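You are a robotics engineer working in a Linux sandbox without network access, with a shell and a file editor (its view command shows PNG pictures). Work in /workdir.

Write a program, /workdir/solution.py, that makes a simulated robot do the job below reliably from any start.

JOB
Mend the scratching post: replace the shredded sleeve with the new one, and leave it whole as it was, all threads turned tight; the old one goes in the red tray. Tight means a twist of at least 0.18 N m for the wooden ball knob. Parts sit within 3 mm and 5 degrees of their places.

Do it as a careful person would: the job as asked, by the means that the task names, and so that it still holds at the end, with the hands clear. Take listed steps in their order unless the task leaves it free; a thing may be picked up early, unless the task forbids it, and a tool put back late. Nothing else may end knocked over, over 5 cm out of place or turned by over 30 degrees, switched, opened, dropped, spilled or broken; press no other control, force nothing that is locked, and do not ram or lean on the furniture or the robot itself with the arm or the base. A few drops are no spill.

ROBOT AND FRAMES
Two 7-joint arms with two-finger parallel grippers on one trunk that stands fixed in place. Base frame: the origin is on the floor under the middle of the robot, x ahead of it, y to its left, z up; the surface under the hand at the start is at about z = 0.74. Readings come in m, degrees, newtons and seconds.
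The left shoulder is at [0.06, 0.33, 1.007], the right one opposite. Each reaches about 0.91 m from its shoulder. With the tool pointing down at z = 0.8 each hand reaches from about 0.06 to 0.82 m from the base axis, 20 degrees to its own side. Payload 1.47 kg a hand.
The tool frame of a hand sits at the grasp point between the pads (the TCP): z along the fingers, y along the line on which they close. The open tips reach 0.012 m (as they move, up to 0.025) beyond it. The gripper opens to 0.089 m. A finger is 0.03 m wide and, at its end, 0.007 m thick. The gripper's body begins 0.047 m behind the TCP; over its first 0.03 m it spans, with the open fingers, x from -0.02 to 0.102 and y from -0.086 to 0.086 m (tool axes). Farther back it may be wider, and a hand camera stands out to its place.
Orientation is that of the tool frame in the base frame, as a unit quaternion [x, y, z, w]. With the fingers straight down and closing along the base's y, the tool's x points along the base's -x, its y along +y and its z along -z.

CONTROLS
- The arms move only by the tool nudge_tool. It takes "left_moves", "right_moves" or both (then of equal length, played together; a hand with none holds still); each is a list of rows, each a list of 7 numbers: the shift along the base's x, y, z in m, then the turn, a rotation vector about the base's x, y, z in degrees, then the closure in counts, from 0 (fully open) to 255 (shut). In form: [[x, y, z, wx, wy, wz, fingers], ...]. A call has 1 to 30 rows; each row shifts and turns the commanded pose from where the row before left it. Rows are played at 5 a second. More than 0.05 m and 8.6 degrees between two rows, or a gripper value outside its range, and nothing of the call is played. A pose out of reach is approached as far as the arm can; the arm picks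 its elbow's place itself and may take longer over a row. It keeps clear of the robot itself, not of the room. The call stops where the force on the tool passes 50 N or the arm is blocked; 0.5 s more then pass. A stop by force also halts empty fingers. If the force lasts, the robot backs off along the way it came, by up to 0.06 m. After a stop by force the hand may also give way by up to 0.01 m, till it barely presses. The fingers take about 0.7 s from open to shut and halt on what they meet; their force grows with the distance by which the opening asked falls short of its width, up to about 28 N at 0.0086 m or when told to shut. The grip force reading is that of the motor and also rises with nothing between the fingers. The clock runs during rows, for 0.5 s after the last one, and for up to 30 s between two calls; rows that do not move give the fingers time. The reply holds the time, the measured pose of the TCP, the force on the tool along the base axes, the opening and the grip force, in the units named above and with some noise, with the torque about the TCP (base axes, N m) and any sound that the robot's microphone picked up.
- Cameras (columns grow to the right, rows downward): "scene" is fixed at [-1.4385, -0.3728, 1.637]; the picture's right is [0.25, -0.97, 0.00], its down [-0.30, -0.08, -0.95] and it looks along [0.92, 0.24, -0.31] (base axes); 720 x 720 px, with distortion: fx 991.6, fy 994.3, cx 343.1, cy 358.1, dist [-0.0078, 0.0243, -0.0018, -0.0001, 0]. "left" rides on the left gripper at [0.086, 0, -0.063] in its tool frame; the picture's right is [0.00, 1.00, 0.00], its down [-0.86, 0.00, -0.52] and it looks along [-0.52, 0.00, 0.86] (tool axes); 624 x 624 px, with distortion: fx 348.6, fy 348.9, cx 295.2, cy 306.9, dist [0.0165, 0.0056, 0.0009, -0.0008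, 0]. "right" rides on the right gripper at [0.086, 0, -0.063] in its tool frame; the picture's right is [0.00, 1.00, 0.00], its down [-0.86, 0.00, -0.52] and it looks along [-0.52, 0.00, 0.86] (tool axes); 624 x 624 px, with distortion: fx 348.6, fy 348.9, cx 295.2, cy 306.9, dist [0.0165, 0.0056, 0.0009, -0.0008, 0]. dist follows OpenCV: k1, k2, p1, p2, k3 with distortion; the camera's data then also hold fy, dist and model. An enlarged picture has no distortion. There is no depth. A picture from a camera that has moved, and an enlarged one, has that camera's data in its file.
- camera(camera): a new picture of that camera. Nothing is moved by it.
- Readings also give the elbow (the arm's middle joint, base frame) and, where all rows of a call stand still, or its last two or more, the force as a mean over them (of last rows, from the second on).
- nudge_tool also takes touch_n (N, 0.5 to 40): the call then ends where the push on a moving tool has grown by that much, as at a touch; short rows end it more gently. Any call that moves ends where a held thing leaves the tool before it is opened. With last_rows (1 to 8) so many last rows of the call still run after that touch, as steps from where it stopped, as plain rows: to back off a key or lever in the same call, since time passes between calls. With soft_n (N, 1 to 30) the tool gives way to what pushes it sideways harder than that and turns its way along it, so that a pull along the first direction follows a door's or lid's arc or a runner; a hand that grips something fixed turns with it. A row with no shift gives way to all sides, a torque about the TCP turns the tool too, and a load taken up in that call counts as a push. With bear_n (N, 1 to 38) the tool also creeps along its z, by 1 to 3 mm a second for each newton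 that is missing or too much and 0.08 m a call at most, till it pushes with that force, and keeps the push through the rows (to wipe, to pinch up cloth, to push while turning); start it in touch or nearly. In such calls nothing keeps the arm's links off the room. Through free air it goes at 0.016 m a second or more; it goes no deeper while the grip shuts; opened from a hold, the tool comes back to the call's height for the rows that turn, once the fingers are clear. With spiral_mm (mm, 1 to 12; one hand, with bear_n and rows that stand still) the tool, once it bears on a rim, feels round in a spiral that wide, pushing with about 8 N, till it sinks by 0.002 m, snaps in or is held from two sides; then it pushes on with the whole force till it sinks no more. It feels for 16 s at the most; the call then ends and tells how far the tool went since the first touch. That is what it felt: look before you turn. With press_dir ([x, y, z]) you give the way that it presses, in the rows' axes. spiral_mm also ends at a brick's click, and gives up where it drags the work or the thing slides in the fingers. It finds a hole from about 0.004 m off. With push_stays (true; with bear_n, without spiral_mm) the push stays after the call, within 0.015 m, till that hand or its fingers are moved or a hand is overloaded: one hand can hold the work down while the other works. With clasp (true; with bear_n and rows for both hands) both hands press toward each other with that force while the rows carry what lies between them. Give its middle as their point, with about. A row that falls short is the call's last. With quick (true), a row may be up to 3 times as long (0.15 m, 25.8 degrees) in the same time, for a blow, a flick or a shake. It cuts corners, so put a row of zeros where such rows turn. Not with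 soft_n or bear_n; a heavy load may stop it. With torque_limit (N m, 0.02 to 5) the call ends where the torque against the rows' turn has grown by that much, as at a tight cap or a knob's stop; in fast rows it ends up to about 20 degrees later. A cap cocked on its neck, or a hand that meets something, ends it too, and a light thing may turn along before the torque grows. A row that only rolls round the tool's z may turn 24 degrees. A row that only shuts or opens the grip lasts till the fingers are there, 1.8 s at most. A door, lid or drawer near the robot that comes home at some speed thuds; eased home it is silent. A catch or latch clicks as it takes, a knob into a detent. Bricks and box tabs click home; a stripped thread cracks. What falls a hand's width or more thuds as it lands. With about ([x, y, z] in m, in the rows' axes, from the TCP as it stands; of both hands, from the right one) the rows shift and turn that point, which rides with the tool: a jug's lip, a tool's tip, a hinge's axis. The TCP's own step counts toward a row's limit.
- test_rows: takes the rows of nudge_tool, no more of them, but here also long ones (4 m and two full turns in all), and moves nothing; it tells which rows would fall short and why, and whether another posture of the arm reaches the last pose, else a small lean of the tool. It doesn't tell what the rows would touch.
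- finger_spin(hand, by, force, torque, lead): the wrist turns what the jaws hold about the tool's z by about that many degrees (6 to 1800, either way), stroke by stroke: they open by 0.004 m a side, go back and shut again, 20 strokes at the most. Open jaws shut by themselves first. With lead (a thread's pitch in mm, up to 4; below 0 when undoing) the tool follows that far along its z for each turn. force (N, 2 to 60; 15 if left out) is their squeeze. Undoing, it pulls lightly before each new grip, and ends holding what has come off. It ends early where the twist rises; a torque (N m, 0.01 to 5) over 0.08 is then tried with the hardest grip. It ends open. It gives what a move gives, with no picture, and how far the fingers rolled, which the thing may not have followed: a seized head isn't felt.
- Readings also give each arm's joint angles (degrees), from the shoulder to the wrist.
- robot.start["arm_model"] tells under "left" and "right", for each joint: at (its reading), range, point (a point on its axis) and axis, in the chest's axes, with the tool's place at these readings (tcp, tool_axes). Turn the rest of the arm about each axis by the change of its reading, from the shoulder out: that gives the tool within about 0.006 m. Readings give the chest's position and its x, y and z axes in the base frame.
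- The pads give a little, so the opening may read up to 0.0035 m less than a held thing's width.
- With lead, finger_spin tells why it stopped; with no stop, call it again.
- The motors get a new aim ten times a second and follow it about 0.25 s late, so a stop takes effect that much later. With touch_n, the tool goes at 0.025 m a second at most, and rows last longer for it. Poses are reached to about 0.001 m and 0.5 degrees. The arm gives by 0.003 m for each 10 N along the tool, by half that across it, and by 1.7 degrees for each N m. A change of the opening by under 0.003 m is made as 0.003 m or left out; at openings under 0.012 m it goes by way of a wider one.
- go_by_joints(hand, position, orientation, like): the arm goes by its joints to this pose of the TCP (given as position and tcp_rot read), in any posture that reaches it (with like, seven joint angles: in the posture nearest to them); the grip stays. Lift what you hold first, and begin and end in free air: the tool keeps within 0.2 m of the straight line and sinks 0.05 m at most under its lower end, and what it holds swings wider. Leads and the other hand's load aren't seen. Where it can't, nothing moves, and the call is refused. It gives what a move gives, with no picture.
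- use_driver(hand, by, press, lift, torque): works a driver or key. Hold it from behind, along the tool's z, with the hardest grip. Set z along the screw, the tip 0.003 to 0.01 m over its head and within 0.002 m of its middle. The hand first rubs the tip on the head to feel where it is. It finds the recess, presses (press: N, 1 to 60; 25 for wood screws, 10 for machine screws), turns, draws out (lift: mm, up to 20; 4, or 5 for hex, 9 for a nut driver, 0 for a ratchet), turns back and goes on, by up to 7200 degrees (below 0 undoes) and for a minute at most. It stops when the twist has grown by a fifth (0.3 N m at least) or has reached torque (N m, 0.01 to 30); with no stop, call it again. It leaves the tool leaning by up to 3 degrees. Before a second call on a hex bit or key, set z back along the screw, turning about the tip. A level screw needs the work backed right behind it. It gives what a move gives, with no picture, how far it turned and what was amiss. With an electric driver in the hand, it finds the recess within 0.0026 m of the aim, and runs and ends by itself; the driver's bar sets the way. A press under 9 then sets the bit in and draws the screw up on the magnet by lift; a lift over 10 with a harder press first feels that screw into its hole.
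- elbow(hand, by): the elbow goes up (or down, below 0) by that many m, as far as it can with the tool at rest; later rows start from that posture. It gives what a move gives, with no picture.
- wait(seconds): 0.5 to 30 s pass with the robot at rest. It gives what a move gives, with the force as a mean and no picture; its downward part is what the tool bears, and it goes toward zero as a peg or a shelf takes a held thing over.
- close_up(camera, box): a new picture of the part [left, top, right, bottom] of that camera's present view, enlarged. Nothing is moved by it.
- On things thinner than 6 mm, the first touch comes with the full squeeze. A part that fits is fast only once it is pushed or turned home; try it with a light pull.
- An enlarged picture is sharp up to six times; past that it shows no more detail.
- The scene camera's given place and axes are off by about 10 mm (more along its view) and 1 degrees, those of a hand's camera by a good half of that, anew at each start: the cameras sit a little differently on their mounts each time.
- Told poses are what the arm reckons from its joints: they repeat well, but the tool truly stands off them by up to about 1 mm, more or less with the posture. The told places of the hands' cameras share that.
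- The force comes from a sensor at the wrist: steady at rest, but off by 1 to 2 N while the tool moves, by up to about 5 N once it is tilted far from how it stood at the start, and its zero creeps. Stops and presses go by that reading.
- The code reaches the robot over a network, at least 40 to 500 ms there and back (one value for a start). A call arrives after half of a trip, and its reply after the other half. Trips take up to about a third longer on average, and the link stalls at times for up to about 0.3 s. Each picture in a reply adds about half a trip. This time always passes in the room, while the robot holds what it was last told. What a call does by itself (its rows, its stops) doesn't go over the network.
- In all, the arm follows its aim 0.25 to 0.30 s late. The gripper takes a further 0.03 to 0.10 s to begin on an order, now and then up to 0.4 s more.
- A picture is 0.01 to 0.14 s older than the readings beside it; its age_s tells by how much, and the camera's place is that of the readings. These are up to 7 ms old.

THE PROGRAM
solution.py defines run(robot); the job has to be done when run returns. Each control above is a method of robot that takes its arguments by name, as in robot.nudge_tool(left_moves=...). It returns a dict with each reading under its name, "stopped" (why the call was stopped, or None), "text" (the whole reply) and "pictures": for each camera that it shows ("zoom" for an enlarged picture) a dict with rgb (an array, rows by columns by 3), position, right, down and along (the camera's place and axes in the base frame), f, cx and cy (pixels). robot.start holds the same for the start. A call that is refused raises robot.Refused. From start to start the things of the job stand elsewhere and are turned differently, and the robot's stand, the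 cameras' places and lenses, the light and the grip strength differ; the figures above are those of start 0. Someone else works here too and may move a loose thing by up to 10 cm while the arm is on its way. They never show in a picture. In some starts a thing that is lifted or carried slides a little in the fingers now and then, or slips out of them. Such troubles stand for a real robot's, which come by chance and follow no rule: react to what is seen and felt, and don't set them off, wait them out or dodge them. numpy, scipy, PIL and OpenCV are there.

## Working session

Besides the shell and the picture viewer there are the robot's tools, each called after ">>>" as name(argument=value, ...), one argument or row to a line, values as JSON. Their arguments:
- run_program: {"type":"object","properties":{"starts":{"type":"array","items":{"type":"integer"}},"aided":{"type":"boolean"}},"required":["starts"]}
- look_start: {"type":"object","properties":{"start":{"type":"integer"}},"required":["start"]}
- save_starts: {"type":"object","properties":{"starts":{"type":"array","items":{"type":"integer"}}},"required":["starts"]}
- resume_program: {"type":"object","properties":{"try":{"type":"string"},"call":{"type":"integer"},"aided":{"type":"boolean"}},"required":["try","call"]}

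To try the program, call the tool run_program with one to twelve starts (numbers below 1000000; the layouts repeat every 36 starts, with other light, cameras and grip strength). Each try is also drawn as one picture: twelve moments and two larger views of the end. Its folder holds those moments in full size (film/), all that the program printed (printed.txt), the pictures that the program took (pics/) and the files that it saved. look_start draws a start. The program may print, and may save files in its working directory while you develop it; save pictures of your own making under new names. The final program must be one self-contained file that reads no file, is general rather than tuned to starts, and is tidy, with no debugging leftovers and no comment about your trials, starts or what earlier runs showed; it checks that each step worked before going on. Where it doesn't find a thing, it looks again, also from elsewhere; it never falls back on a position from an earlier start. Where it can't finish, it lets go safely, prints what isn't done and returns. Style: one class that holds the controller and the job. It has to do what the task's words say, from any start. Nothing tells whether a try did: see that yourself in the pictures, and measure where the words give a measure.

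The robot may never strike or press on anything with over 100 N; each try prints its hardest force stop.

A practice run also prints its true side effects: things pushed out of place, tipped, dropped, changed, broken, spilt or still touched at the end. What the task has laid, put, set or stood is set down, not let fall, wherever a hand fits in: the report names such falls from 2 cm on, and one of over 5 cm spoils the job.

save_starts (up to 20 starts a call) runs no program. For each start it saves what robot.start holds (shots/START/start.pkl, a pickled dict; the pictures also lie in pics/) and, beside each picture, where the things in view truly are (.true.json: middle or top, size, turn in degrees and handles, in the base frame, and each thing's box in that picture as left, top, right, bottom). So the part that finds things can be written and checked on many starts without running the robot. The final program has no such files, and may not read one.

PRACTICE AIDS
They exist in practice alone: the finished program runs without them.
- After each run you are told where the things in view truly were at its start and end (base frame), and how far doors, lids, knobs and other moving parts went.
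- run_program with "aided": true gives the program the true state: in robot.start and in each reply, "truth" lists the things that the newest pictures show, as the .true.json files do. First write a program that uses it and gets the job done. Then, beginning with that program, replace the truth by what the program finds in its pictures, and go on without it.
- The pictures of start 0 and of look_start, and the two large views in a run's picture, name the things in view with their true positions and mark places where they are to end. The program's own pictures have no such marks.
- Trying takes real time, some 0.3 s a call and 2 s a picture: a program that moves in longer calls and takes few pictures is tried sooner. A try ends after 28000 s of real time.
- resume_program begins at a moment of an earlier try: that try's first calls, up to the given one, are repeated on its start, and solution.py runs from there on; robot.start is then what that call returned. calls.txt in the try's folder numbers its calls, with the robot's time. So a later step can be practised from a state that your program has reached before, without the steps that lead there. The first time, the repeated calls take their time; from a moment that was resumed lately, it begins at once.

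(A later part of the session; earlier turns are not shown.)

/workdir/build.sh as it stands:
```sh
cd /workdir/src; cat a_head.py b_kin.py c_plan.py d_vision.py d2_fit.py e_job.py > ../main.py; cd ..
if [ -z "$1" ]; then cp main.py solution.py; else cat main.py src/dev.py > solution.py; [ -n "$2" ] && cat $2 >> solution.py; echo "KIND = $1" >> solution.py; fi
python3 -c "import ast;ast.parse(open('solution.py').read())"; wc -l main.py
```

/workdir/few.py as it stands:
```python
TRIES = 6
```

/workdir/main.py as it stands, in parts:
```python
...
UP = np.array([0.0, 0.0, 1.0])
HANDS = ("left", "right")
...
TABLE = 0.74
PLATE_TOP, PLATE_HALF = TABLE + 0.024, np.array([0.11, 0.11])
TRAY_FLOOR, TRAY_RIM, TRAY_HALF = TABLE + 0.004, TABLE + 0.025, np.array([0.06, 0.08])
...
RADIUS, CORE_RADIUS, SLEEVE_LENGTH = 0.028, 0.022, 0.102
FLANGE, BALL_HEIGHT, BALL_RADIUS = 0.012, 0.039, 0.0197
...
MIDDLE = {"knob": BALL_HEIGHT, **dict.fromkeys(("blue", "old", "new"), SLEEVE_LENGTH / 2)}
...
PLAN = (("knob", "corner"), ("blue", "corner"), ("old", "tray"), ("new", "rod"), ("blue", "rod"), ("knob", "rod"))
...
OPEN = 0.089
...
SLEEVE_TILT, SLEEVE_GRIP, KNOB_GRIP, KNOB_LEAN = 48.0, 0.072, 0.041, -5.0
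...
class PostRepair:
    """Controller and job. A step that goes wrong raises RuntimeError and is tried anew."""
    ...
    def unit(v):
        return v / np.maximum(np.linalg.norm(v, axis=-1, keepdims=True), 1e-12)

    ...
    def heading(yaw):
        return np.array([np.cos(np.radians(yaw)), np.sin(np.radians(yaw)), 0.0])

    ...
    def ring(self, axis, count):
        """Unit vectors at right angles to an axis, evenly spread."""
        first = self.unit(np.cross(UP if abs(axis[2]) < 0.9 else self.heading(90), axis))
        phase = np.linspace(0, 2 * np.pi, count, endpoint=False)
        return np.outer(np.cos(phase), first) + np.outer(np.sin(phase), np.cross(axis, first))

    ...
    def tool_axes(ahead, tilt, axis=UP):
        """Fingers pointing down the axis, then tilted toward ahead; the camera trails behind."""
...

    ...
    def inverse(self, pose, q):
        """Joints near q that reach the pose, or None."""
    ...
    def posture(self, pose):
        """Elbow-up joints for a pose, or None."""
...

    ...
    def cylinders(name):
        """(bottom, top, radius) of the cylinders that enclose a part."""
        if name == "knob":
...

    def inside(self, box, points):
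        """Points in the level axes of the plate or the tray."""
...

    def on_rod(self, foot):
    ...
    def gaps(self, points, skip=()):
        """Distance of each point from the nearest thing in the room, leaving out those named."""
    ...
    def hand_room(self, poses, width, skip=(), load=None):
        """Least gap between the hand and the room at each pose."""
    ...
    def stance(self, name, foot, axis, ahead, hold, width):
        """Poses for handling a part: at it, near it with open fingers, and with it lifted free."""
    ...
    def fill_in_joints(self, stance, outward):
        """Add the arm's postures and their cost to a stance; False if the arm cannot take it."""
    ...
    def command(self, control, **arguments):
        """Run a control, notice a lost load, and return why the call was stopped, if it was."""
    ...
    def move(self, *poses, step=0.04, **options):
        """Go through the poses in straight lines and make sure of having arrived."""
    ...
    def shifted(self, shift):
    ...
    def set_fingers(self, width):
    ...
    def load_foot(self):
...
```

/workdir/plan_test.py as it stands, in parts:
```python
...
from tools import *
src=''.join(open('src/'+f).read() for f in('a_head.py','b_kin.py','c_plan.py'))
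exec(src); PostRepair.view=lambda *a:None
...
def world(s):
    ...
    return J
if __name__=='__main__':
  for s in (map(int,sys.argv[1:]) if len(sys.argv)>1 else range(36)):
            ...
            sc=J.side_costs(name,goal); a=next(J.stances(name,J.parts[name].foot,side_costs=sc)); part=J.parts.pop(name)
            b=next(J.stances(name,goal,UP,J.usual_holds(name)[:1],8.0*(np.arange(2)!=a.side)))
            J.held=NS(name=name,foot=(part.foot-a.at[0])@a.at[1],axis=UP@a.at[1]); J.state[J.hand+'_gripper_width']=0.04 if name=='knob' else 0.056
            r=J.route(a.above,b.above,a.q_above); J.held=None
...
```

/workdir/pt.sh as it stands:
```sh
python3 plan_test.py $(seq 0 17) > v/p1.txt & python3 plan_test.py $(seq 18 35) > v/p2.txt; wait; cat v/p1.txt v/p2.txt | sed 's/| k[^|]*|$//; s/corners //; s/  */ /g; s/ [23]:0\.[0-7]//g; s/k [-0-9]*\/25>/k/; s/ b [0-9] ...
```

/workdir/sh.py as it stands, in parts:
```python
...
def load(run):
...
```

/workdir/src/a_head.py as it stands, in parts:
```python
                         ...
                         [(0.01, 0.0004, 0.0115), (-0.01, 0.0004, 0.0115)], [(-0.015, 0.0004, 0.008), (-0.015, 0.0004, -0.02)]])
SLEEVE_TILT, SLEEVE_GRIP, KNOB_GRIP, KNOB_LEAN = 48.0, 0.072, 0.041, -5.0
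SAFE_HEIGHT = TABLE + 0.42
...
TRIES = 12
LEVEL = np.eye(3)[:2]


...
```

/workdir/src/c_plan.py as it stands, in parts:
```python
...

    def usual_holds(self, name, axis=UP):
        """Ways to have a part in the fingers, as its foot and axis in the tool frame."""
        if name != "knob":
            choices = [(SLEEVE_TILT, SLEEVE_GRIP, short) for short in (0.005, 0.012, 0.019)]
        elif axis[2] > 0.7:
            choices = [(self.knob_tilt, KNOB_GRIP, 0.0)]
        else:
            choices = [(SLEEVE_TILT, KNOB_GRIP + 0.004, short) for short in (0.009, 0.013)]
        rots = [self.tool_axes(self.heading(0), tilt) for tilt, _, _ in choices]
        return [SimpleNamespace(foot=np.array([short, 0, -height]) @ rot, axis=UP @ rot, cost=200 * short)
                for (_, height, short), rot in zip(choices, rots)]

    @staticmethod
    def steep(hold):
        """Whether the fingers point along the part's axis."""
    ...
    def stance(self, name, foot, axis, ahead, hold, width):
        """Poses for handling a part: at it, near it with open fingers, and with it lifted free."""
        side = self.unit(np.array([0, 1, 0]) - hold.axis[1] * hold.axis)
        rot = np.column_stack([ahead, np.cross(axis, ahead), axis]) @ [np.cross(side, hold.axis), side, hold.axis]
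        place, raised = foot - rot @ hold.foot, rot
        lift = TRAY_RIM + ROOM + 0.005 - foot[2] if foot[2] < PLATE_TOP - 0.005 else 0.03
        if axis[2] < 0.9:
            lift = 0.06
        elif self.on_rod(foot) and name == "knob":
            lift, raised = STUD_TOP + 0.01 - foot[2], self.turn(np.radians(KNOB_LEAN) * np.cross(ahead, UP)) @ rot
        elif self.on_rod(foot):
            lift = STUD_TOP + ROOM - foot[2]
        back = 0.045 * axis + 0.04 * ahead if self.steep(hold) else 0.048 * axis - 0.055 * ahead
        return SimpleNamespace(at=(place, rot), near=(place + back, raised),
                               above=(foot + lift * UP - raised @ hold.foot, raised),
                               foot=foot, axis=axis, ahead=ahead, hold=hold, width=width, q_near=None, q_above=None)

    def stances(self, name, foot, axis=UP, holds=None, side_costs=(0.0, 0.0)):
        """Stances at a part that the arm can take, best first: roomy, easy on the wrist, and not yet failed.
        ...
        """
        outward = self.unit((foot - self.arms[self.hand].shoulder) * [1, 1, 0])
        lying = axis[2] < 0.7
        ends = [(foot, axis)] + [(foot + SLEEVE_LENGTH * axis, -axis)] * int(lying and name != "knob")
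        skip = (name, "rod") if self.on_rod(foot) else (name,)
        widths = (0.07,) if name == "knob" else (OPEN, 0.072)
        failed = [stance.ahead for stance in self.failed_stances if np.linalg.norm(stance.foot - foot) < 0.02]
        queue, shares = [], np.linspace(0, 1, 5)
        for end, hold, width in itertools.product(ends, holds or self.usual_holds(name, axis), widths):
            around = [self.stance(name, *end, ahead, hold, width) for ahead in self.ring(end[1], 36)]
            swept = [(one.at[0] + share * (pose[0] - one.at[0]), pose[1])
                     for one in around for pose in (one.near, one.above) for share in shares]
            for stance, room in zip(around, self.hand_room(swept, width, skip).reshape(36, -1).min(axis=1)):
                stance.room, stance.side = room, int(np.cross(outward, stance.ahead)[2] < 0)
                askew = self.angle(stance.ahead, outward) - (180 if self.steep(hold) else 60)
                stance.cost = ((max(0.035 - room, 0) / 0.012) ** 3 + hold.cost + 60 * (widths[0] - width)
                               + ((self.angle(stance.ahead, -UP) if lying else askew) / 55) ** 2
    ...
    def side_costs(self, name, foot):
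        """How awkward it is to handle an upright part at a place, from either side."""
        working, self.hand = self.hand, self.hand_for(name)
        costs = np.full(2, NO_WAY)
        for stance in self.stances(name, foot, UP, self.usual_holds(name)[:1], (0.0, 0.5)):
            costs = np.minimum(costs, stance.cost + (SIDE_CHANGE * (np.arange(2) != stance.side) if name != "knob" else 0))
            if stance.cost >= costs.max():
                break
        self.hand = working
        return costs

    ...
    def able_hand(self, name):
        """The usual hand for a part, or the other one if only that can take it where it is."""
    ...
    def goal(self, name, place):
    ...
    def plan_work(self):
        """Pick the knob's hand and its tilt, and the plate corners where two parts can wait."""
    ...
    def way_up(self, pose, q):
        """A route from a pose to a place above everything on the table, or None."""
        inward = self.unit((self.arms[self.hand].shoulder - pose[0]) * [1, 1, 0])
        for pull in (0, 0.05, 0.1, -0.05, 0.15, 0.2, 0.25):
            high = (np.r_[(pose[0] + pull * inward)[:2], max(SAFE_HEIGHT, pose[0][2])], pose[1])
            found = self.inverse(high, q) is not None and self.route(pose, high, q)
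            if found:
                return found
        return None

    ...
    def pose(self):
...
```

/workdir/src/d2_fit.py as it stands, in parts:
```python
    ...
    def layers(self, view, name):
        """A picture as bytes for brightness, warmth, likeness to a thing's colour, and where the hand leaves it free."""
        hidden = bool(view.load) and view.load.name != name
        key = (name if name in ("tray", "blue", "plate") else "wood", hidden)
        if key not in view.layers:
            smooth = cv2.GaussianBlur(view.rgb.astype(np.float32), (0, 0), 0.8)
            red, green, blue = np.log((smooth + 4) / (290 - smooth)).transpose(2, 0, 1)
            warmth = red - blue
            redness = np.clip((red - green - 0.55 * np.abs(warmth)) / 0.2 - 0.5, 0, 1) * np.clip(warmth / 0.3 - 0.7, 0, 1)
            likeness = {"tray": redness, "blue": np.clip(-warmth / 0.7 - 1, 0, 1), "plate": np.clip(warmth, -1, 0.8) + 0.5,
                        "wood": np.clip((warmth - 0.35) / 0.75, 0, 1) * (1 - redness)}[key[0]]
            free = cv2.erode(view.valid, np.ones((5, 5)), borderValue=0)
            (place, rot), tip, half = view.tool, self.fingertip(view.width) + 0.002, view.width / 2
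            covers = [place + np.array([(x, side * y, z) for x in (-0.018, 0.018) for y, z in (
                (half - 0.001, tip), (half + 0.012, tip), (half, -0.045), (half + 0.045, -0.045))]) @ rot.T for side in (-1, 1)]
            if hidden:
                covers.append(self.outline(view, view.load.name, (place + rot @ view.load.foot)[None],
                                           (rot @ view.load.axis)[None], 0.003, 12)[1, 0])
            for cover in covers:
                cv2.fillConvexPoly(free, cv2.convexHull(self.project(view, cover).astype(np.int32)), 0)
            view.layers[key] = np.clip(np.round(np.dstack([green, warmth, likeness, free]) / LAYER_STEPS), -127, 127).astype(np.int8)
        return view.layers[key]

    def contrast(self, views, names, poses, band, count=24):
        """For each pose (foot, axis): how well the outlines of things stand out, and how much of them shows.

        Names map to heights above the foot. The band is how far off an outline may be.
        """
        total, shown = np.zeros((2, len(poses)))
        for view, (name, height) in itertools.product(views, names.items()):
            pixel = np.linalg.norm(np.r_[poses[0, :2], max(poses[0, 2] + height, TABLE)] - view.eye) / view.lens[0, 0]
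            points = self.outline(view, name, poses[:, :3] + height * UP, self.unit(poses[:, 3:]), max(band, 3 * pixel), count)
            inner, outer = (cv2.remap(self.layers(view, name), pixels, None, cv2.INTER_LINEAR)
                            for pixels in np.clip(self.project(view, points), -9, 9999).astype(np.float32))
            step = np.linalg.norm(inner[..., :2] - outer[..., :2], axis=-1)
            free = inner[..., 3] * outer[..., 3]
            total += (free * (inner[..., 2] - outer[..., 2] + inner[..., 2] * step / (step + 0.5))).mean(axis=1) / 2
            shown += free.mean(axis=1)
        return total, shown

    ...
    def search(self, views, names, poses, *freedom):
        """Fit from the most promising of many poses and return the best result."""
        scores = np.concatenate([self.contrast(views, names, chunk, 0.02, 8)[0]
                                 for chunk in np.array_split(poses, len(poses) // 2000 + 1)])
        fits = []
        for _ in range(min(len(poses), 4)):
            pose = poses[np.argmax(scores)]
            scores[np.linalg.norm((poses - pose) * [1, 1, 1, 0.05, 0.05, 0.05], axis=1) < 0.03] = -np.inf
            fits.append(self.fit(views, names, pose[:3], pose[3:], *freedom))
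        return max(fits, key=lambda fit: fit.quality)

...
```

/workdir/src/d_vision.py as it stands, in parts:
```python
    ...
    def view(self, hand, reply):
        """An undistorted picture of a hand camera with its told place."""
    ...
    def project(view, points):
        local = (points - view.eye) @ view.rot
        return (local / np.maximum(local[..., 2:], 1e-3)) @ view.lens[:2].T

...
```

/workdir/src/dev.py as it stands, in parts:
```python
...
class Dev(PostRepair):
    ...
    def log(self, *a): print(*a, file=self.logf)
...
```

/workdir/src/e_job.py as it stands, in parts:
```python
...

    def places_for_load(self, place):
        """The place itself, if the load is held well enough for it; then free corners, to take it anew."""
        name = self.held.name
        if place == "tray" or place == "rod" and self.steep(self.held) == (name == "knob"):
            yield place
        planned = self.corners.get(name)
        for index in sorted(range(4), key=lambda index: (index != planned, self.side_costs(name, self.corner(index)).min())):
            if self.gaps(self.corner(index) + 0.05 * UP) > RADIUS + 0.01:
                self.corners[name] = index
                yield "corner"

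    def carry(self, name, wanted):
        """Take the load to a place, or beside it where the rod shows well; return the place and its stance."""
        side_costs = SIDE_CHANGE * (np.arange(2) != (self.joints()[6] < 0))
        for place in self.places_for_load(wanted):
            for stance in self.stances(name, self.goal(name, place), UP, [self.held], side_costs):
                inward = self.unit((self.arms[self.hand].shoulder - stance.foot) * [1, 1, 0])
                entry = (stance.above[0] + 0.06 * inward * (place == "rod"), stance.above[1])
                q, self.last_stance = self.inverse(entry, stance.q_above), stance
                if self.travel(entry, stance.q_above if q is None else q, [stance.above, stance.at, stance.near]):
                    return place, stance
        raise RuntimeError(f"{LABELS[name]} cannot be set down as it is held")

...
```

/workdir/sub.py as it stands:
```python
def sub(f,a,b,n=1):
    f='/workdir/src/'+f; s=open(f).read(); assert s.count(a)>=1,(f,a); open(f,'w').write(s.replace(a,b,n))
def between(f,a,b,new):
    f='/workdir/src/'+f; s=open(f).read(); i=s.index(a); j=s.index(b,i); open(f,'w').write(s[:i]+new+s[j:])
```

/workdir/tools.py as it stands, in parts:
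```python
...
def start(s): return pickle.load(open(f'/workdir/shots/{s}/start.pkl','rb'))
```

```bash
cd /workdir && python3 - <<'EOF'
from sub import *
sub('d2_fit.py','''np.clip(np.round(np.dstack([green, warmth, likeness, free]) / LAYER_STEPS), -127, 127).astype(np.int8)''',
 '''np.clip(np.dstack([green, warmth, likeness, free]) * BYTE_GAIN + BYTE_ZERO + 0.5, 0, 255).astype(np.uint8)''')
between('d2_fit.py','            inner, outer = (cv2.remap','        return total, shown','''            pixels = np.clip(self.project(view, points), -9, 9999).astype(np.float32)
            inner, outer = ([(layer - zero) / gain for layer, zero, gain in zip(
                cv2.split(cv2.remap(self.layers(view, name), side, None, cv2.INTER_LINEAR)), BYTE_ZERO, BYTE_GAIN)] for side in pixels)
            step, free = np.hypot(inner[0] - outer[0], inner[1] - outer[1]), inner[3] * outer[3]
            total += (free * (inner[2] - outer[2] + inner[2] * step / (step + 0.5))).mean(axis=1) / 2
            shown += free.mean(axis=1)
''')
sub('a_head.py','LEVEL = np.eye(3)[:2]','LEVEL = np.eye(3)[:2]\nBYTE_GAIN, BYTE_ZERO = np.float32([[32, 32, 128, 255], [160, 128, 64, 0]])')
sub('d2_fit.py','len(poses) // 2000 + 1','len(poses) // 300 + 1')
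sub('d_vision.py','''        local = (points - view.eye) @ view.rot
        return (local / np.maximum(local[..., 2:], 1e-3)) @ view.lens[:2].T''','''        matrix = view.lens @ view.rot.T
        local = matrix @ points.reshape(-1, 3).T - (matrix @ view.eye)[:, None]
        return (local[:2] / np.maximum(local[2], 1e-3)).T.reshape(*points.shape[:-1], 2)''')
EOF
bash build.sh Dev few.py;OMP_NUM_THREADS=1 python3 prof.py 025_start20 p | cut -c1-150 | head -22
```

```text
1205 main.py
import peak MB 95 cpu 0.3
load peak MB 126 cpu 0.5
calib peak MB 216 cpu 2.7
post peak MB 221 cpu 6.1
tray peak MB 241 cpu 8.7
new peak MB 265 cpu 15.1
plan peak MB 265 cpu 25.7
namespace(middle=array([0.584, 0.016, 0.   ]), yaw=np.float64(0.0)) namespace(middle=array([0.371, 0.026, 0.   ]), yaw=np.float64(8.20312204708484)) n
         6156265 function calls (6156162 primitive calls) in 24.772 seconds

   Ordered by: internal time
   List reduced from 438 to 14 due to restriction <14>

   ncalls  tottime  percall  cumtime  percall filename:lineno(function)
     5030    6.114    0.001    6.741    0.001 <string>:676(outline)
    10060    1.611    0.000    1.611    0.000 {remap}
     5978    1.103    0.000    1.118    0.000 <string>:574(project)
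    17824    1.004    0.000    1.179    0.000 <string>:121(forward)
       10    0.797    0.080    0.797    0.080 {method 'detectAndCompute' of 'cv2.Feature2D' objects}
     1163    0.775    0.001    6.114    0.005 <string>:214(gaps)
    89394    0.744    0.000    0.744    0.000 {method 'reduce' of 'numpy.ufunc' objects}
```

```bash
cd /workdir && python3 - <<'EOF'
from sub import *
between('c_plan.py','    def usual_holds(','    @staticmethod\n    def steep','''    def usual_holds(self, name, foot, axis=UP):
        """Ways to have a part in the fingers, as its foot and axis in the tool frame; the best comes first.

        The knob is taken from above, as it has to be on its thread; elsewhere a slanted grip will do at need.
        """
        if name == "knob":
            choices = [(self.knob_tilt, KNOB_GRIP, 0.0, 0)] * int(axis[2] > 0.7)
            choices += [(tilt, KNOB_GRIP + 0.004, short, 12) for tilt in (25, SLEEVE_TILT)
                        for short in ((0.004,) if axis[2] > 0.7 else (0.009, 0.013)) if not self.on_rod(foot)]
        else:
            choices = [(SLEEVE_TILT, SLEEVE_GRIP, short, 0) for short in (0.005, 0.012, 0.019)]
        rots = [self.tool_axes(self.heading(0), choice[0]) for choice in choices]
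        return [SimpleNamespace(foot=np.array([short, 0, -height]) @ rot, axis=UP @ rot, cost=200 * short + cost)
                for (_, height, short, cost), rot in zip(choices, rots)]

''')
sub('c_plan.py','holds or self.usual_holds(name, axis)','holds or self.usual_holds(name, foot, axis)')
sub('c_plan.py','self.usual_holds(name)[:1]','self.usual_holds(name, foot)[:1]')
EOF
sed -i 's/J.usual_holds(name)/J.usual_holds(name,goal)/' plan_test.py
cat > drop_test.py <<'EOF'
from plan_test import *
import collections,pickle,os
def prep(s,stage):
    J=world(s); f=f'v/plan{s}.pkl'
    if os.path.exists(f): J.knob_hand,J.corners=pickle.load(open(f,'rb'))
    else: J.plan_work(); pickle.dump((J.knob_hand,J.corners),open(f,'wb'))
    for n,p in PLAN[:stage]: J.parts[n]=NS(foot=J.goal(n,p),axis=UP)
    return J
def ground(J,p): return PLATE_TOP if (np.abs(J.inside(J.plate,p))<PLATE_HALF).all() else TRAY_FLOOR if (np.abs(J.inside(J.tray,p))<TRAY_HALF).all() else TABLE
def case(seed):
    R=np.random.default_rng(seed); s=int(R.integers(36)); stage=int(R.integers(6)); J=prep(s,stage); name,place=PLAN[stage]
    a=J.parts.pop(name).foot; b=J.goal(name,place); lying=R.random()<0.5
    for _ in range(999):
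        p=a+(b-a)*R.random()+R.normal(0,0.05 if lying else 0.03,3); p[2]=ground(J,p)
        if lying:
            ax=J.unit(J.heading(R.uniform(0,360))-(0.26 if name=='knob' else 0)*UP); foot=p+UP*(BALL_RADIUS if name=='knob' else RADIUS)-MIDDLE[name]*ax
        else: ax,foot=UP,p
        P=np.array([foot+h*ax+r*d for lo,hi,r in J.cylinders(name)[:1] for h in np.linspace(lo,hi,5) for d in J.ring(ax,16)]); P=P[P[:,2]>p[2]+0.004]
        if J.gaps(P).min()>0.001 and J.gaps(foot+MIDDLE[name]*ax)>0.015 and p[0]>0.28: break
    J.parts[name]=NS(foot=foot,axis=ax); return J,s,stage,name,place,lying
def solve(J,name,place):
    part=J.parts[name]; J.hand=J.able_hand(name); J.state[J.hand+'_gripper_width']=0.0888
    for st in J.stances(name,part.foot,part.axis,None,J.side_costs(name,J.goal(name,place))):
        if J.way_up(st.near,st.q_near): break
    else: return 'NOPICK',None
    J.parts.pop(name); J.held=NS(name=name,foot=st.hold.foot,axis=st.hold.axis,cost=0); J.state[J.hand+'_gripper_width']=0.04 if name=='knob' else 0.056
    if not J.way_up(st.above,st.q_above): return 'NOUP',st
    for pl in J.places_for_load(place):
        for b in J.stances(name,J.goal(name,pl),UP,[J.held]):
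            if J.way_up(b.above,b.q_above): return 'ok-'+('direct' if pl==place else 'corner'),st
    return 'NOPUT',st
import textwrap,re
e=open('src/e_job.py').read(); exec(textwrap.dedent(e[e.index('    def places_for_load'):e.index('    def carry')])); PostRepair.places_for_load=places_for_load
if __name__=='__main__':
  C=collections.Counter()
  for seed in range(int(sys.argv[1]),int(sys.argv[2])):
    J,s,stage,name,place,lying=case(seed); part=J.parts[name]; t=time.time(); r,st=solve(J,name,place); C[('knob' if name=='knob' else 'sleeve','lying' if lying else 'stand',r)]+=1
    m=part.foot+MIDDLE[name]*part.axis
    if r[0]=='N': print(seed,s,name,place,'lying' if lying else 'stand',r,'mid',m,'from rod %.0f'%(1e3*np.linalg.norm((m-J.plate.middle)[:2])),'yaw %.0f'%np.degrees(np.arctan2(part.axis[1],part.axis[0])),'t %.0f'%(time.time()-t),flush=True)
  for k in sorted(C): print(k,C[k])
EOF
export OMP_NUM_THREADS=1; (timeout 560 python3 drop_test.py 0 90 > v/d1.txt 2>&1 & timeout 560 python3 drop_test.py 90 180 > v/d2.txt 2>&1; wait); cat v/d1.txt v/d2.txt
```

```text
3 29 knob corner lying NOPICK mid [ 0.469 -0.021  0.784] from rod 130 yaw 172 t 0
4 26 knob rod stand NOUP mid [0.546 0.009 0.803] from rod 62 yaw 0 t 0
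9 15 knob rod lying NOPICK mid [ 0.581 -0.006  0.784] from rod 57 yaw 23 t 0
10 27 knob rod lying NOPICK mid [ 0.597 -0.057  0.784] from rod 51 yaw 122 t 0
11 4 knob corner lying NOPICK mid [ 0.53  -0.036  0.784] from rod 77 yaw 25 t 0
17 26 knob rod lying NOPICK mid [0.655 0.098 0.784] from rod 97 yaw -141 t 0
21 10 blue rod stand NOUP mid [0.635 0.057 0.815] from rod 75 yaw 0 t 1
25 18 knob corner lying NOPICK mid [0.452 0.112 0.76 ] from rod 132 yaw -3 t 0
26 31 old tray lying NOPICK mid [ 0.692 -0.003  0.792] from rod 64 yaw 123 t 1
31 19 knob rod lying NOPICK mid [0.552 0.126 0.784] from rod 79 yaw 18 t 0
36 13 blue corner lying NOPICK mid [0.71  0.173 0.792] from rod 86 yaw -167 t 1
44 24 knob corner lying NOPICK mid [0.597 0.051 0.784] from rod 55 yaw 148 t 0
46 18 knob rod lying NOPICK mid [0.671 0.181 0.784] from rod 102 yaw -101 t 0
48 4 old tray stand NOUP mid [ 0.594 -0.035  0.815] from rod 47 yaw 0 t 0
65 6 knob corner stand NOPICK mid [0.652 0.095 0.803] from rod 59 yaw 0 t 0
66 33 knob rod stand NOUP mid [ 0.685 -0.148  0.803] from rod 76 yaw 0 t 0
75 23 blue corner lying NOPICK mid [ 0.743 -0.038  0.792] from rod 89 yaw -26 t 1
76 20 blue rod stand NOUP mid [0.575 0.076 0.815] from rod 60 yaw 0 t 1
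83 26 blue corner lying NOPICK mid [0.462 0.077 0.792] from rod 101 yaw -157 t 1
84 23 blue rod stand NOPICK mid [ 0.709 -0.039  0.815] from rod 57 yaw 0 t 1
('knob', 'lying', 'NOPICK') 9
('knob', 'lying', 'ok-corner') 3
('knob', 'lying', 'ok-direct') 1
('knob', 'stand', 'NOPICK') 1
('knob', 'stand', 'NOUP') 2
('knob', 'stand', 'ok-corner') 4
('knob', 'stand', 'ok-direct') 6
('sleeve', 'lying', 'NOPICK') 4
('sleeve', 'lying', 'ok-direct') 22
('sleeve', 'stand', 'NOPICK') 1
('sleeve', 'stand', 'NOUP') 3
('sleeve', 'stand', 'ok-direct') 34
93 34 knob rod stand NOUP mid [0.598 0.02  0.803] from rod 79 yaw 0 t 0
101 11 knob rod lying NOPICK mid [0.688 0.266 0.784] from rod 124 yaw -115 t 0
106 19 knob rod lying NOPICK mid [0.692 0.07  0.784] from rod 75 yaw 117 t 0
113 10 knob corner lying NOPICK mid [0.526 0.152 0.784] from rod 76 yaw -139 t 0
117 4 knob rod lying NOPICK mid [ 0.645 -0.054  0.784] from rod 60 yaw -109 t 0
120 11 knob rod lying NOPICK mid [0.626 0.329 0.76 ] from rod 153 yaw -164 t 0
126 10 knob corner stand NOUP mid [0.633 0.121 0.803] from rod 74 yaw 0 t 0
127 18 knob corner lying NOPICK mid [0.535 0.018 0.784] from rod 122 yaw -14 t 0
130 26 old tray lying NOPICK mid [ 0.633 -0.009  0.792] from rod 106 yaw -26 t 1
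136 35 knob corner lying NOPICK mid [ 0.653 -0.074  0.784] from rod 76 yaw -20 t 0
141 14 blue rod stand NOUP mid [0.604 0.083 0.815] from rod 95 yaw 0 t 1
142 0 knob corner lying NOPICK mid [0.525 0.136 0.784] from rod 48 yaw -55 t 0
149 11 knob corner lying NOPICK mid [0.669 0.173 0.784] from rod 69 yaw 176 t 0
150 18 knob corner stand NOUP mid [0.571 0.036 0.803] from rod 95 yaw 0 t 0
151 26 old tray lying NOPICK mid [0.607 0.027 0.792] from rod 62 yaw -157 t 1
156 35 knob corner lying NOPICK mid [ 0.502 -0.119  0.784] from rod 85 yaw -24 t 0
164 20 knob corner lying NOPICK mid [ 0.687 -0.037  0.784] from rod 115 yaw -49 t 0
172 12 blue corner stand NOUP mid [0.595 0.25  0.815] from rod 62 yaw 0 t 1
176 8 knob rod lying NOUP mid [0.644 0.058 0.784] from rod 85 yaw -65 t 0
('knob', 'lying', 'NOPICK') 11
('knob', 'lying', 'NOUP') 1
('knob', 'lying', 'ok-corner') 2
('knob', 'lying', 'ok-direct') 2
('knob', 'stand', 'NOUP') 3
('knob', 'stand', 'ok-corner') 4
('knob', 'stand', 'ok-direct') 16
('sleeve', 'lying', 'NOPICK') 2
('sleeve', 'lying', 'ok-direct') 20
('sleeve', 'stand', 'NOUP') 2
('sleeve', 'stand', 'ok-direct') 27
```

```bash
cd /workdir && python3 - <<'EOF'
from sub import *
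between('c_plan.py','    def usual_holds(','    @staticmethod\n    def steep','''    def usual_holds(self, name, foot, axis=UP):
        """Ways to have a part in the fingers, as its foot and axis in the tool frame; the best comes first."""
        choices = HOLDS["sleeve" if name != "knob" else "lying knob"]
        if name == "knob" and axis[2] > 0.7:
            choices = [(self.knob_tilt, KNOB_GRIP, 0, 0)] + HOLDS["cramped knob"] * (not self.on_rod(foot))
        rots = [self.tool_axes(self.heading(0), choice[0]) for choice in choices]
        return [SimpleNamespace(foot=np.array([short, 0, -height]) @ rot, axis=UP @ rot, cost=cost)
                for (_, height, short, cost), rot in zip(choices, rots)]

''')
sub('a_head.py','SLEEVE_TILT, SLEEVE_GRIP, KNOB_GRIP, KNOB_LEAN = 48.0, 0.072, 0.041, -5.0','''KNOB_GRIP, KNOB_LEAN = 0.041, -5.0
# Slanted holds: the fingers' tilt from the part's axis, the TCP's height and distance from that axis, and a cost.
HOLDS = {"sleeve": [(48, 0.072, 0.005, 1.0), (48, 0.072, 0.012, 2.4), (48, 0.072, 0.019, 3.8)],
         "cramped knob": [(25, 0.043, 0.002, 12), (48, 0.045, 0.004, 12), (-48, 0.045, -0.004, 14)],
         "lying knob": [(48, 0.047, 0.011, 0), (-65, 0.045, -0.013, 1), (-85, 0.043, -0.012, 2)]}''')
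sub('c_plan.py','''        rot = np.column_stack([ahead, np.cross(axis, ahead), axis]) @''','''        side *= 1 if self.steep(hold) else -np.sign(hold.axis[0])
        rot = np.column_stack([ahead, np.cross(axis, ahead), axis]) @''')
sub('c_plan.py','else 0.048 * axis - 0.055 * ahead','else -0.073 * rot[:, 2]')
between('c_plan.py','        inward = self.unit((self.arms[self.hand].shoulder - pose[0])','            found = self.inverse(high','''        inward, aside = self.unit([self.arms[self.hand].shoulder - pose[0], pose[0] - self.plate.middle] * (1 - UP))
        for pull, push in itertools.product((0, 0.05, 0.1, -0.05, 0.15, 0.2, 0.25), (0, 0.08)):
            high = (np.r_[(pose[0] + pull * inward + push * aside)[:2], max(SAFE_HEIGHT, pose[0][2])], pose[1])
''')
EOF
grep -n "SLEEVE_TILT\|SLEEVE_GRIP" src/*.py
export OMP_NUM_THREADS=1; (timeout 560 python3 drop_test.py 0 90 > v/d1.txt 2>&1 & timeout 560 python3 drop_test.py 90 180 > v/d2.txt 2>&1; wait); cat v/d1.txt v/d2.txt
```

```text
9 15 knob rod lying NOPICK mid [ 0.581 -0.006  0.784] from rod 57 yaw 23 t 0
10 27 knob rod lying NOPICK mid [ 0.597 -0.057  0.784] from rod 51 yaw 122 t 0
11 4 knob corner lying NOPICK mid [ 0.53  -0.036  0.784] from rod 77 yaw 25 t 0
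17 26 knob rod lying NOPICK mid [0.655 0.098 0.784] from rod 97 yaw -141 t 0
25 18 knob corner lying NOPICK mid [0.452 0.112 0.76 ] from rod 132 yaw -3 t 0
26 31 old tray lying NOPICK mid [ 0.692 -0.003  0.792] from rod 64 yaw 123 t 0
31 19 knob rod lying NOPICK mid [0.552 0.126 0.784] from rod 79 yaw 18 t 0
36 13 blue corner lying NOPICK mid [0.71  0.173 0.792] from rod 86 yaw -167 t 1
44 24 knob corner lying NOPICK mid [0.597 0.051 0.784] from rod 55 yaw 148 t 0
46 18 knob rod lying NOPICK mid [0.671 0.181 0.784] from rod 102 yaw -101 t 0
65 6 knob corner stand NOPICK mid [0.652 0.095 0.803] from rod 59 yaw 0 t 1
75 23 blue corner lying NOPICK mid [ 0.743 -0.038  0.792] from rod 89 yaw -26 t 1
83 26 blue corner lying NOPICK mid [0.462 0.077 0.792] from rod 101 yaw -157 t 1
84 23 blue rod stand NOPICK mid [ 0.709 -0.039  0.815] from rod 57 yaw 0 t 1
('knob', 'lying', 'NOPICK') 8
('knob', 'lying', 'ok-corner') 3
('knob', 'lying', 'ok-direct') 2
('knob', 'stand', 'NOPICK') 1
('knob', 'stand', 'ok-corner') 6
('knob', 'stand', 'ok-direct') 6
('sleeve', 'lying', 'NOPICK') 4
('sleeve', 'lying', 'ok-direct') 22
('sleeve', 'stand', 'NOPICK') 1
('sleeve', 'stand', 'ok-direct') 37
101 11 knob rod lying NOPICK mid [0.688 0.266 0.784] from rod 124 yaw -115 t 0
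106 19 knob rod lying NOPICK mid [0.692 0.07  0.784] from rod 75 yaw 117 t 0
113 10 knob corner lying NOPICK mid [0.526 0.152 0.784] from rod 76 yaw -139 t 0
117 4 knob rod lying NOPICK mid [ 0.645 -0.054  0.784] from rod 60 yaw -109 t 0
120 11 knob rod lying NOPICK mid [0.626 0.329 0.76 ] from rod 153 yaw -164 t 0
126 10 knob corner stand NOUP mid [0.633 0.121 0.803] from rod 74 yaw 0 t 0
127 18 knob corner lying NOPICK mid [0.535 0.018 0.784] from rod 122 yaw -14 t 0
130 26 old tray lying NOPICK mid [ 0.633 -0.009  0.792] from rod 106 yaw -26 t 1
136 35 knob corner lying NOPICK mid [ 0.653 -0.074  0.784] from rod 76 yaw -20 t 0
141 14 blue rod stand NOUP mid [0.604 0.083 0.815] from rod 95 yaw 0 t 1
142 0 knob corner lying NOPICK mid [0.525 0.136 0.784] from rod 48 yaw -55 t 0
149 11 knob corner lying NOPICK mid [0.669 0.173 0.784] from rod 69 yaw 176 t 0
151 26 old tray lying NOPICK mid [0.607 0.027 0.792] from rod 62 yaw -157 t 1
156 35 knob corner lying NOPICK mid [ 0.502 -0.119  0.784] from rod 85 yaw -24 t 0
164 20 knob corner lying NOPICK mid [ 0.687 -0.037  0.784] from rod 115 yaw -49 t 0
('knob', 'lying', 'NOPICK') 11
('knob', 'lying', 'ok-corner') 3
('knob', 'lying', 'ok-direct') 2
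('knob', 'stand', 'NOUP') 1
('knob', 'stand', 'ok-corner') 5
('knob', 'stand', 'ok-direct') 17
('sleeve', 'lying', 'NOPICK') 2
('sleeve', 'lying', 'ok-direct') 20
('sleeve', 'stand', 'NOUP') 1
('sleeve', 'stand', 'ok-direct') 28
```

```bash
cd /workdir && cat > t8.py <<'EOF'
from drop_test import *
for seed in map(int,sys.argv[1:]):
    J,s,stage,name,place,lying=case(seed); p=J.parts[name]; print(seed,name,p.foot,p.axis,J.plate.middle)
    for J.hand in HANDS:
      for hold in J.usual_holds(name,p.foot,p.axis):
        w=0.07; A=[J.stance(name,p.foot,p.axis,a,hold,w) for a in J.ring(p.axis,36)]
        r=np.array([J.hand_room([a.at,a.near,a.above],w,(name,)).min() for a in A]); i=r.argmax(); q=J.posture(A[i].at)
        print('  ',J.hand,hold.axis,'room %.1f'%(1e3*r[i]),'z',A[i].at[1][:,2],None if q is None else np.degrees(q).round(),J.fill_in_joints(A[i],J.heading(0)))
EOF
OMP_NUM_THREADS=1 python3 t8.py 25 127 164 46
```

```text
25 knob [0.414 0.115 0.77 ] [ 0.966 -0.056 -0.252] [0.582 0.131 0.   ]
   left [-0.743  0.    -0.669] room -12.4 z [-0.762  0.522 -0.383] None False
   left [ 0.906  0.    -0.423] room -18.1 z [-0.605  0.345 -0.718] [29. 50.  1. 78. -1. 96. 28.] FalseTraceback (most recent call last):
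  File "/workdir/t8.py", line 8, in <module>
    print('  ',J.hand,hold.axis,'room %.1f'%(1e3*r[i]),'z',A[i].at[1][:,2],None if q is None else np.degrees(q).round(),J.fill_in_joints(A[i],J.heading(0)))
                                                                                                                        ~~~~~~~~~~~~~~~~^^^^^^^^^^^^^^^^^^^
  File "<string>", line 331, in fill_in_joints
AttributeError: 'types.SimpleNamespace' object has no attribute 'cost'
```

```bash
cd /workdir && sed -i 's/i=r.argmax();/i=r.argmax(); A[i].cost=0;/; s/for J.hand in HANDS/for J.hand in ["right"]/' t8.py && OMP_NUM_THREADS=1 python3 t8.py 127 164 46 101 120 130
```

```text
127 knob [0.499 0.028 0.794] [ 0.937 -0.242 -0.252] [0.582 0.131 0.   ]
   right [-0.743  0.    -0.669] room -0.5 z [-0.838  0.083 -0.54 ] None False
   right [ 0.906  0.    -0.423] room -1.9 z [-0.653  0.006 -0.757] None False
   right [ 0.996  0.    -0.087] room -3.0 z [-0.364 -0.085 -0.928] [32. 54.  2. 62.  6. 84. 45.] True
164 knob [ 0.662 -0.009  0.794] [ 0.637 -0.728 -0.252] [0.585 0.016 0.   ]
   right [-0.743  0.    -0.669] room 14.5 z [-0.734  0.452 -0.507] None False
   right [ 0.906  0.    -0.423] room 15.0 z [-0.536  0.373 -0.757] None False
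   right [ 0.996  0.    -0.087] room 15.5 z [-0.348  0.135 -0.928] None False
46 knob [0.678 0.218 0.794] [-0.178 -0.951 -0.252] [0.582 0.131 0.   ]
   right [-0.743  0.    -0.669] room 3.7 z [-0.324  0.865 -0.383] None False
   right [ 0.906  0.    -0.423] room 2.6 z [-0.334  0.68  -0.653] None False
   right [ 0.996  0.    -0.087] room 8.0 z [-0.434  0.388 -0.813] None False
101 knob [0.703 0.301 0.794] [-0.407 -0.878 -0.252] [0.6   0.178 0.   ]
   right [-0.743  0.    -0.669] room -1.8 z [-0.101  0.918 -0.383] None False
   right [ 0.906  0.    -0.423] room 1.7 z [-0.156  0.741 -0.653] None False
   right [ 0.996  0.    -0.087] room 4.9 z [-0.018  0.373 -0.928] None False
120 knob [0.662 0.339 0.77 ] [-0.932 -0.26  -0.252] [0.6   0.178 0.   ]
   right [-0.743  0.    -0.669] room -3.8 z [ 0.861 -0.024 -0.507] None False
   right [ 0.906  0.    -0.423] room -2.3 z [ 0.684 -0.131 -0.718] None False
   right [ 0.996  0.    -0.087] room -1.9 z [ 0.4   -0.242 -0.884] None False
130 old [0.587 0.013 0.792] [ 0.899 -0.439  0.   ] [0.562 0.069 0.   ]
   right [-0.743  0.    -0.669] room 10.5 z [-0.601  0.294 -0.743] None False
   right [-0.743  0.    -0.669] room 17.5 z [-0.601  0.294 -0.743] None False
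   right [-0.743  0.    -0.669] room 24.5 z [-0.601  0.294 -0.743] None False
```

```bash
cd /workdir && python3 - <<'EOF'
from sub import *
between('b_kin.py','        z = points[..., 2]','        solids = [(arm','''        z, relief = points[..., 2], 0.008  # a level floor needs less margin
        outside = np.abs(self.inside(self.plate, points)) - PLATE_HALF
        plate = np.hypot(np.linalg.norm(np.maximum(outside, 0), axis=-1), np.maximum(z - PLATE_TOP + relief, 0))
        outside = (np.abs(self.inside(self.tray, points)) - TRAY_HALF).max(axis=-1)
        rim = np.hypot(np.maximum(np.abs(outside + 0.003) - 0.003, 0), np.maximum(z - TRAY_RIM, 0))
        gap = np.minimum(np.minimum(plate, rim), z - np.where(outside < 0, TRAY_FLOOR, TABLE) + relief)
''')
EOF
export OMP_NUM_THREADS=1; (timeout 560 python3 drop_test.py 0 90 > v/d1.txt 2>&1 & timeout 560 python3 drop_test.py 90 180 > v/d2.txt 2>&1; wait); cat v/d1.txt v/d2.txt | grep "^("; bash pt.sh | cut -c1-150
```

```text
('knob', 'lying', 'NOPICK') 8
('knob', 'lying', 'ok-corner') 3
('knob', 'lying', 'ok-direct') 2
('knob', 'stand', 'NOPICK') 1
('knob', 'stand', 'ok-corner') 6
('knob', 'stand', 'ok-direct') 6
('sleeve', 'lying', 'NOPICK') 4
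('sleeve', 'lying', 'NOUP') 1
('sleeve', 'lying', 'ok-direct') 21
('sleeve', 'stand', 'NOPICK') 1
('sleeve', 'stand', 'ok-direct') 37
('knob', 'lying', 'NOPICK') 9
('knob', 'lying', 'NOUP') 3
('knob', 'lying', 'ok-corner') 2
('knob', 'lying', 'ok-direct') 2
('knob', 'stand', 'NOUP') 1
('knob', 'stand', 'ok-corner') 5
('knob', 'stand', 'ok-direct') 17
('sleeve', 'lying', 'NOPICK') 1
('sleeve', 'lying', 'ok-direct') 21
('sleeve', 'stand', 'NOUP') 1
('sleeve', 'stand', 'ok-direct') 28
 0 l 0 k219 b309| k 160/24 |b 90/55 | o -20/36> 10/36 | n -10/30> -20/36 | b 90/55 
 1 l 0 k232 b142| k 180/30 | b -20/58> -10/46 | o 100/38> 90/32 | n 90/40> 100/38 | b -40/30> -20/58 
 2 l 0 k200 b110| k 150/30 | b -20/58> -10/41 | o 100/39> 130/24 | n 100/40> 100/39 | b -10/41> -20/58 
 3 r 0 k194 b284| k-120/30 |b 70/59 | o -40/36> -40/37 | n -10/40> -40/36 | b 70/59 
 4 r 0 k121 b301| k 180/27 |b 70/46 | o -20/39> -10/40 | n -40/40> -20/39 | b 70/46 
 5 l 0 k128 b218| k 180/30 |b 110/36 | o 130/28> 110/20 | n 110/29> 130/28 | b 110/36 
 6 l 0 k242 b152| k-170/30 | b -20/58> -10/61 | o 100/37> 140/22 | n 90/40> 100/37 | b -10/46> -20/58 
 7 r 0 k294 b114| k-120/30 | b -40/58> -30/31 | o 70/39> 110/21 | n 100/40> 70/39 | b -40/31> -40/58 
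 8 l 0 k225 b135| k 170/30 | b -20/58> -10/38 | o 100/36> 80/24 | n 100/40> 100/36 | b -10/38> -20/58 
 9 l 0 k62 b152| k 120/28 | b -20/58> -10/31 | o 90/40> 120/33 | n 100/40> 90/40 | b -20/31> -20/58 
10 l 0 k121 b301| k 170/30 |b 90/61 | o -20/39> 20/31 | n -10/21> -10/37n| b 90/61 
11 l 0 k46 b136| k 100/30 | b -20/58> -0/33 | o 100/42> 130/25 | n 110/40> 100/42 | b -10/31> -20/58 
12 l 0 k49 b319| k 100/30 |b 100/55 | o -0/32> 130/33 NOROUTE | n -10/40> 10/33 | b 100/55 
13 l 0 k246 b336| k-170/30 |b 80/35 | o -20/40> 10/25 | n -10/29> -20/22 | b 80/35 
14 l 0 k137 b47| k 180/29 | b -20/58> -40/22 | o 100/42> 130/25 | n 120/40> 100/42 | b -40/22> -20/58 
15 l 0 k233 b323| k-170/27 |b 90/45 | o -30/39> -10/41 | n -20/21> -30/39 | b 90/45 
16 r 0 k303 b123| k-110/30 | b -30/58> -20/33 | o 80/40> 140/28 | n 120/40> 80/40 | b -20/33> -30/58 
17 l 0 k227 b317| k 180/30 |b 90/49 | o -20/36> 10/40 | n -20/35> -40/40 | b 90/49 
18 l 0 k230 b140| k 170/25 | b -20/58> -10/44 | o 110/36> 130/30 | n 90/40> 100/37 | b -10/44> -20/58 
19 l 0 k221 b311| k 170/30 |b 90/53 | o -20/36> -0/33 | n -10/30> -30/37 | b 90/53 
20 l 0 k223 b133| k 170/30 | b -30/58> -20/41 | o 90/38> 100/33 | n 130/40> 90/38 | b -20/34> -30/58 
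21 l 0 k232 b142| k 180/30 | b -20/58> -0/33 | o 100/38> 120/30 | n 110/40> 100/38 | b -30/29> -20/58 
22 l 0 k241 b151| k-170/30 | b -20/58> -10/42 | o 100/39> 140/22 | n 120/40> 100/39 | b -10/41> -20/58 
23 r 0 k237 b327| k-170/30 |b 80/38 | o -30/40> -10/40 | n -30/38> -30/40 | b 80/38 
24 l 0 k225 b315| k 170/30 |b 90/50 | o -20/36> -0/38 | n -10/39> -30/33 | b 90/50 
25 r 0 k125 b35| k 180/30 | b -40/58> -60/31 | o 80/42> 120/31 | n 110/40> 80/42 | b -60/31> -40/58 
26 l 0 k210 b120| k 160/30 | b -20/58> -10/34 | o 110/39> 100/31 | n 90/40> 100/37 | b -30/33> -20/58 
27 r 0 k305 b125| k-110/30 | b -30/58> -20/32 | o 80/39> 110/25 | n 100/40> 80/39 | b -40/31> -30/58 
28 r 0 k180 b0| k-130/25 |b 100/33 | o 80/33> 80/29 | n 120/40> 80/33 | b 100/33 
29 l 0 k205 b295| k 150/30 |b 80/58 | o -20/39> -0/36 | n -20/26> -30/36 | b 80/58 
30 l 0 k94 b274| k 150/30 |b 80/62 | o -30/36> -10/36 | n -20/32> -20/36 | b 80/62 
31 r 0 k143 b53| k-160/29 | b -40/58> -40/29 | o 80/41> 130/31 | n 110/40> 80/41 | b -40/29> -40/58 
32 l 0 k111 b291| k 160/30 |b 80/61 | o -30/39> -0/28 | n -60/23> -20/32 | b 80/61 
33 r 0 k292 b112| k-120/30 | b -40/58> -30/45 | o 70/40> 120/20 | n 100/40> 70/40 | b -30/45> -40/58 
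34 r 0 k106 b286| k 160/30 |b 80/62 | o -30/39> -10/40 | n -20/40> -30/39 | b 80/62 
35 r 0 k205 b115| k 160/30 | b -40/58> -30/32 | o 80/36> 100/23 | n 130/40> 80/36 | b -30/32> -40/58 
```

```bash
cd /workdir && cat > x3.py <<'EOF'
TRIES = 6
class X(Dev):
    """simulated drops over the plate's edge"""
    def __init__(self, robot):
        super().__init__(robot)
        k = int(round(robot.start["left_position"][0] * 1e4)) + int(round(robot.start["right_position"][1] * 1e4))
        self.case = [("knob", "corner"), ("blue", "corner"), ("old", "tray"), ("new", "rod"), ("blue", "rod"), ("knob", "rod")][k % 6]
        self.log("CASE", self.case)
    def drop(self, name):
        self.case = None
        dirs = [self.heading(self.plate.yaw + 90 * i) for i in range(4)]
        spots = [self.plate.middle + 0.118 * d + s * np.cross(UP, d) for d in dirs for s in (-0.03, 0, 0.03)]
        spot = max(spots, key=lambda p: min(self.gaps(p + 0.83 * UP), 0.05) * 5 - np.linalg.norm(p - self.arms[self.hand].shoulder))
        self.move(self.shifted((spot - self.load_foot()) * [1, 1, 0]))
        self.set_fingers(OPEN); self.held = None; self.command("wait", seconds=2); raise RuntimeError("SIMULATED DROP")
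    def aim(self, name, place, stance):
        if self.case == (name, place) and place == "rod": self.drop(name)
        return super().aim(name, place, stance)
    def carry(self, name, wanted):
        if self.case == (name, wanted) and wanted != "rod": self.drop(name)
        return super().carry(name, wanted)
EOF
bash build.sh X x3.py && OMP_NUM_THREADS=1 python3 smoke.py | cut -c1-200
```

```text
1206 main.py
CASE ('blue', 'corner')
   V recheck #0 knob moved 0.7 err [-0.1 0.1 0.5] tilt 0.0/0 knob:0.55
   V load #0 old shift [-1.2 -0.0 2.1] err [-10.9 -257.0 316.2] tilt 50.0/0 old:0.71 old:0.70
   V tray #0 1 err [-0.3 -2.2] yaw 1.6 tray:0.81
   V load #0 new shift [0.3 0.0 -0.3] err [-165.0 -106.1 105.6] tilt 48.0/0 new:0.90 new:0.89
   V post #0 1 err [-0.0 0.5] yaw 1.0 rod:0.80
   V load #0 knob shift [0.1 -0.1 0.8] err [-155.4 -106.7 143.2] tilt 0.9/0 knob:0.63 knob:0.63
   V post #0 1 err [0.6 0.3] yaw 1.0 core:0.93
   V post #0 5 err [1.0 1.3] yaw 1.0 new+blue:0.58
   V tray #0 5 err [0.2 -0.6] yaw 0.6 tray:0.79
   V work [('old', 'err [-0.2 -0.0 0.0] tilt 0.0/0'), ('new', 'err [0.0 0.3 0.0] tilt 0.0/0'), ('blue', 'err [1.0 1.3 0.0] tilt 0.0/0')] old:0.50 cpu 1
```

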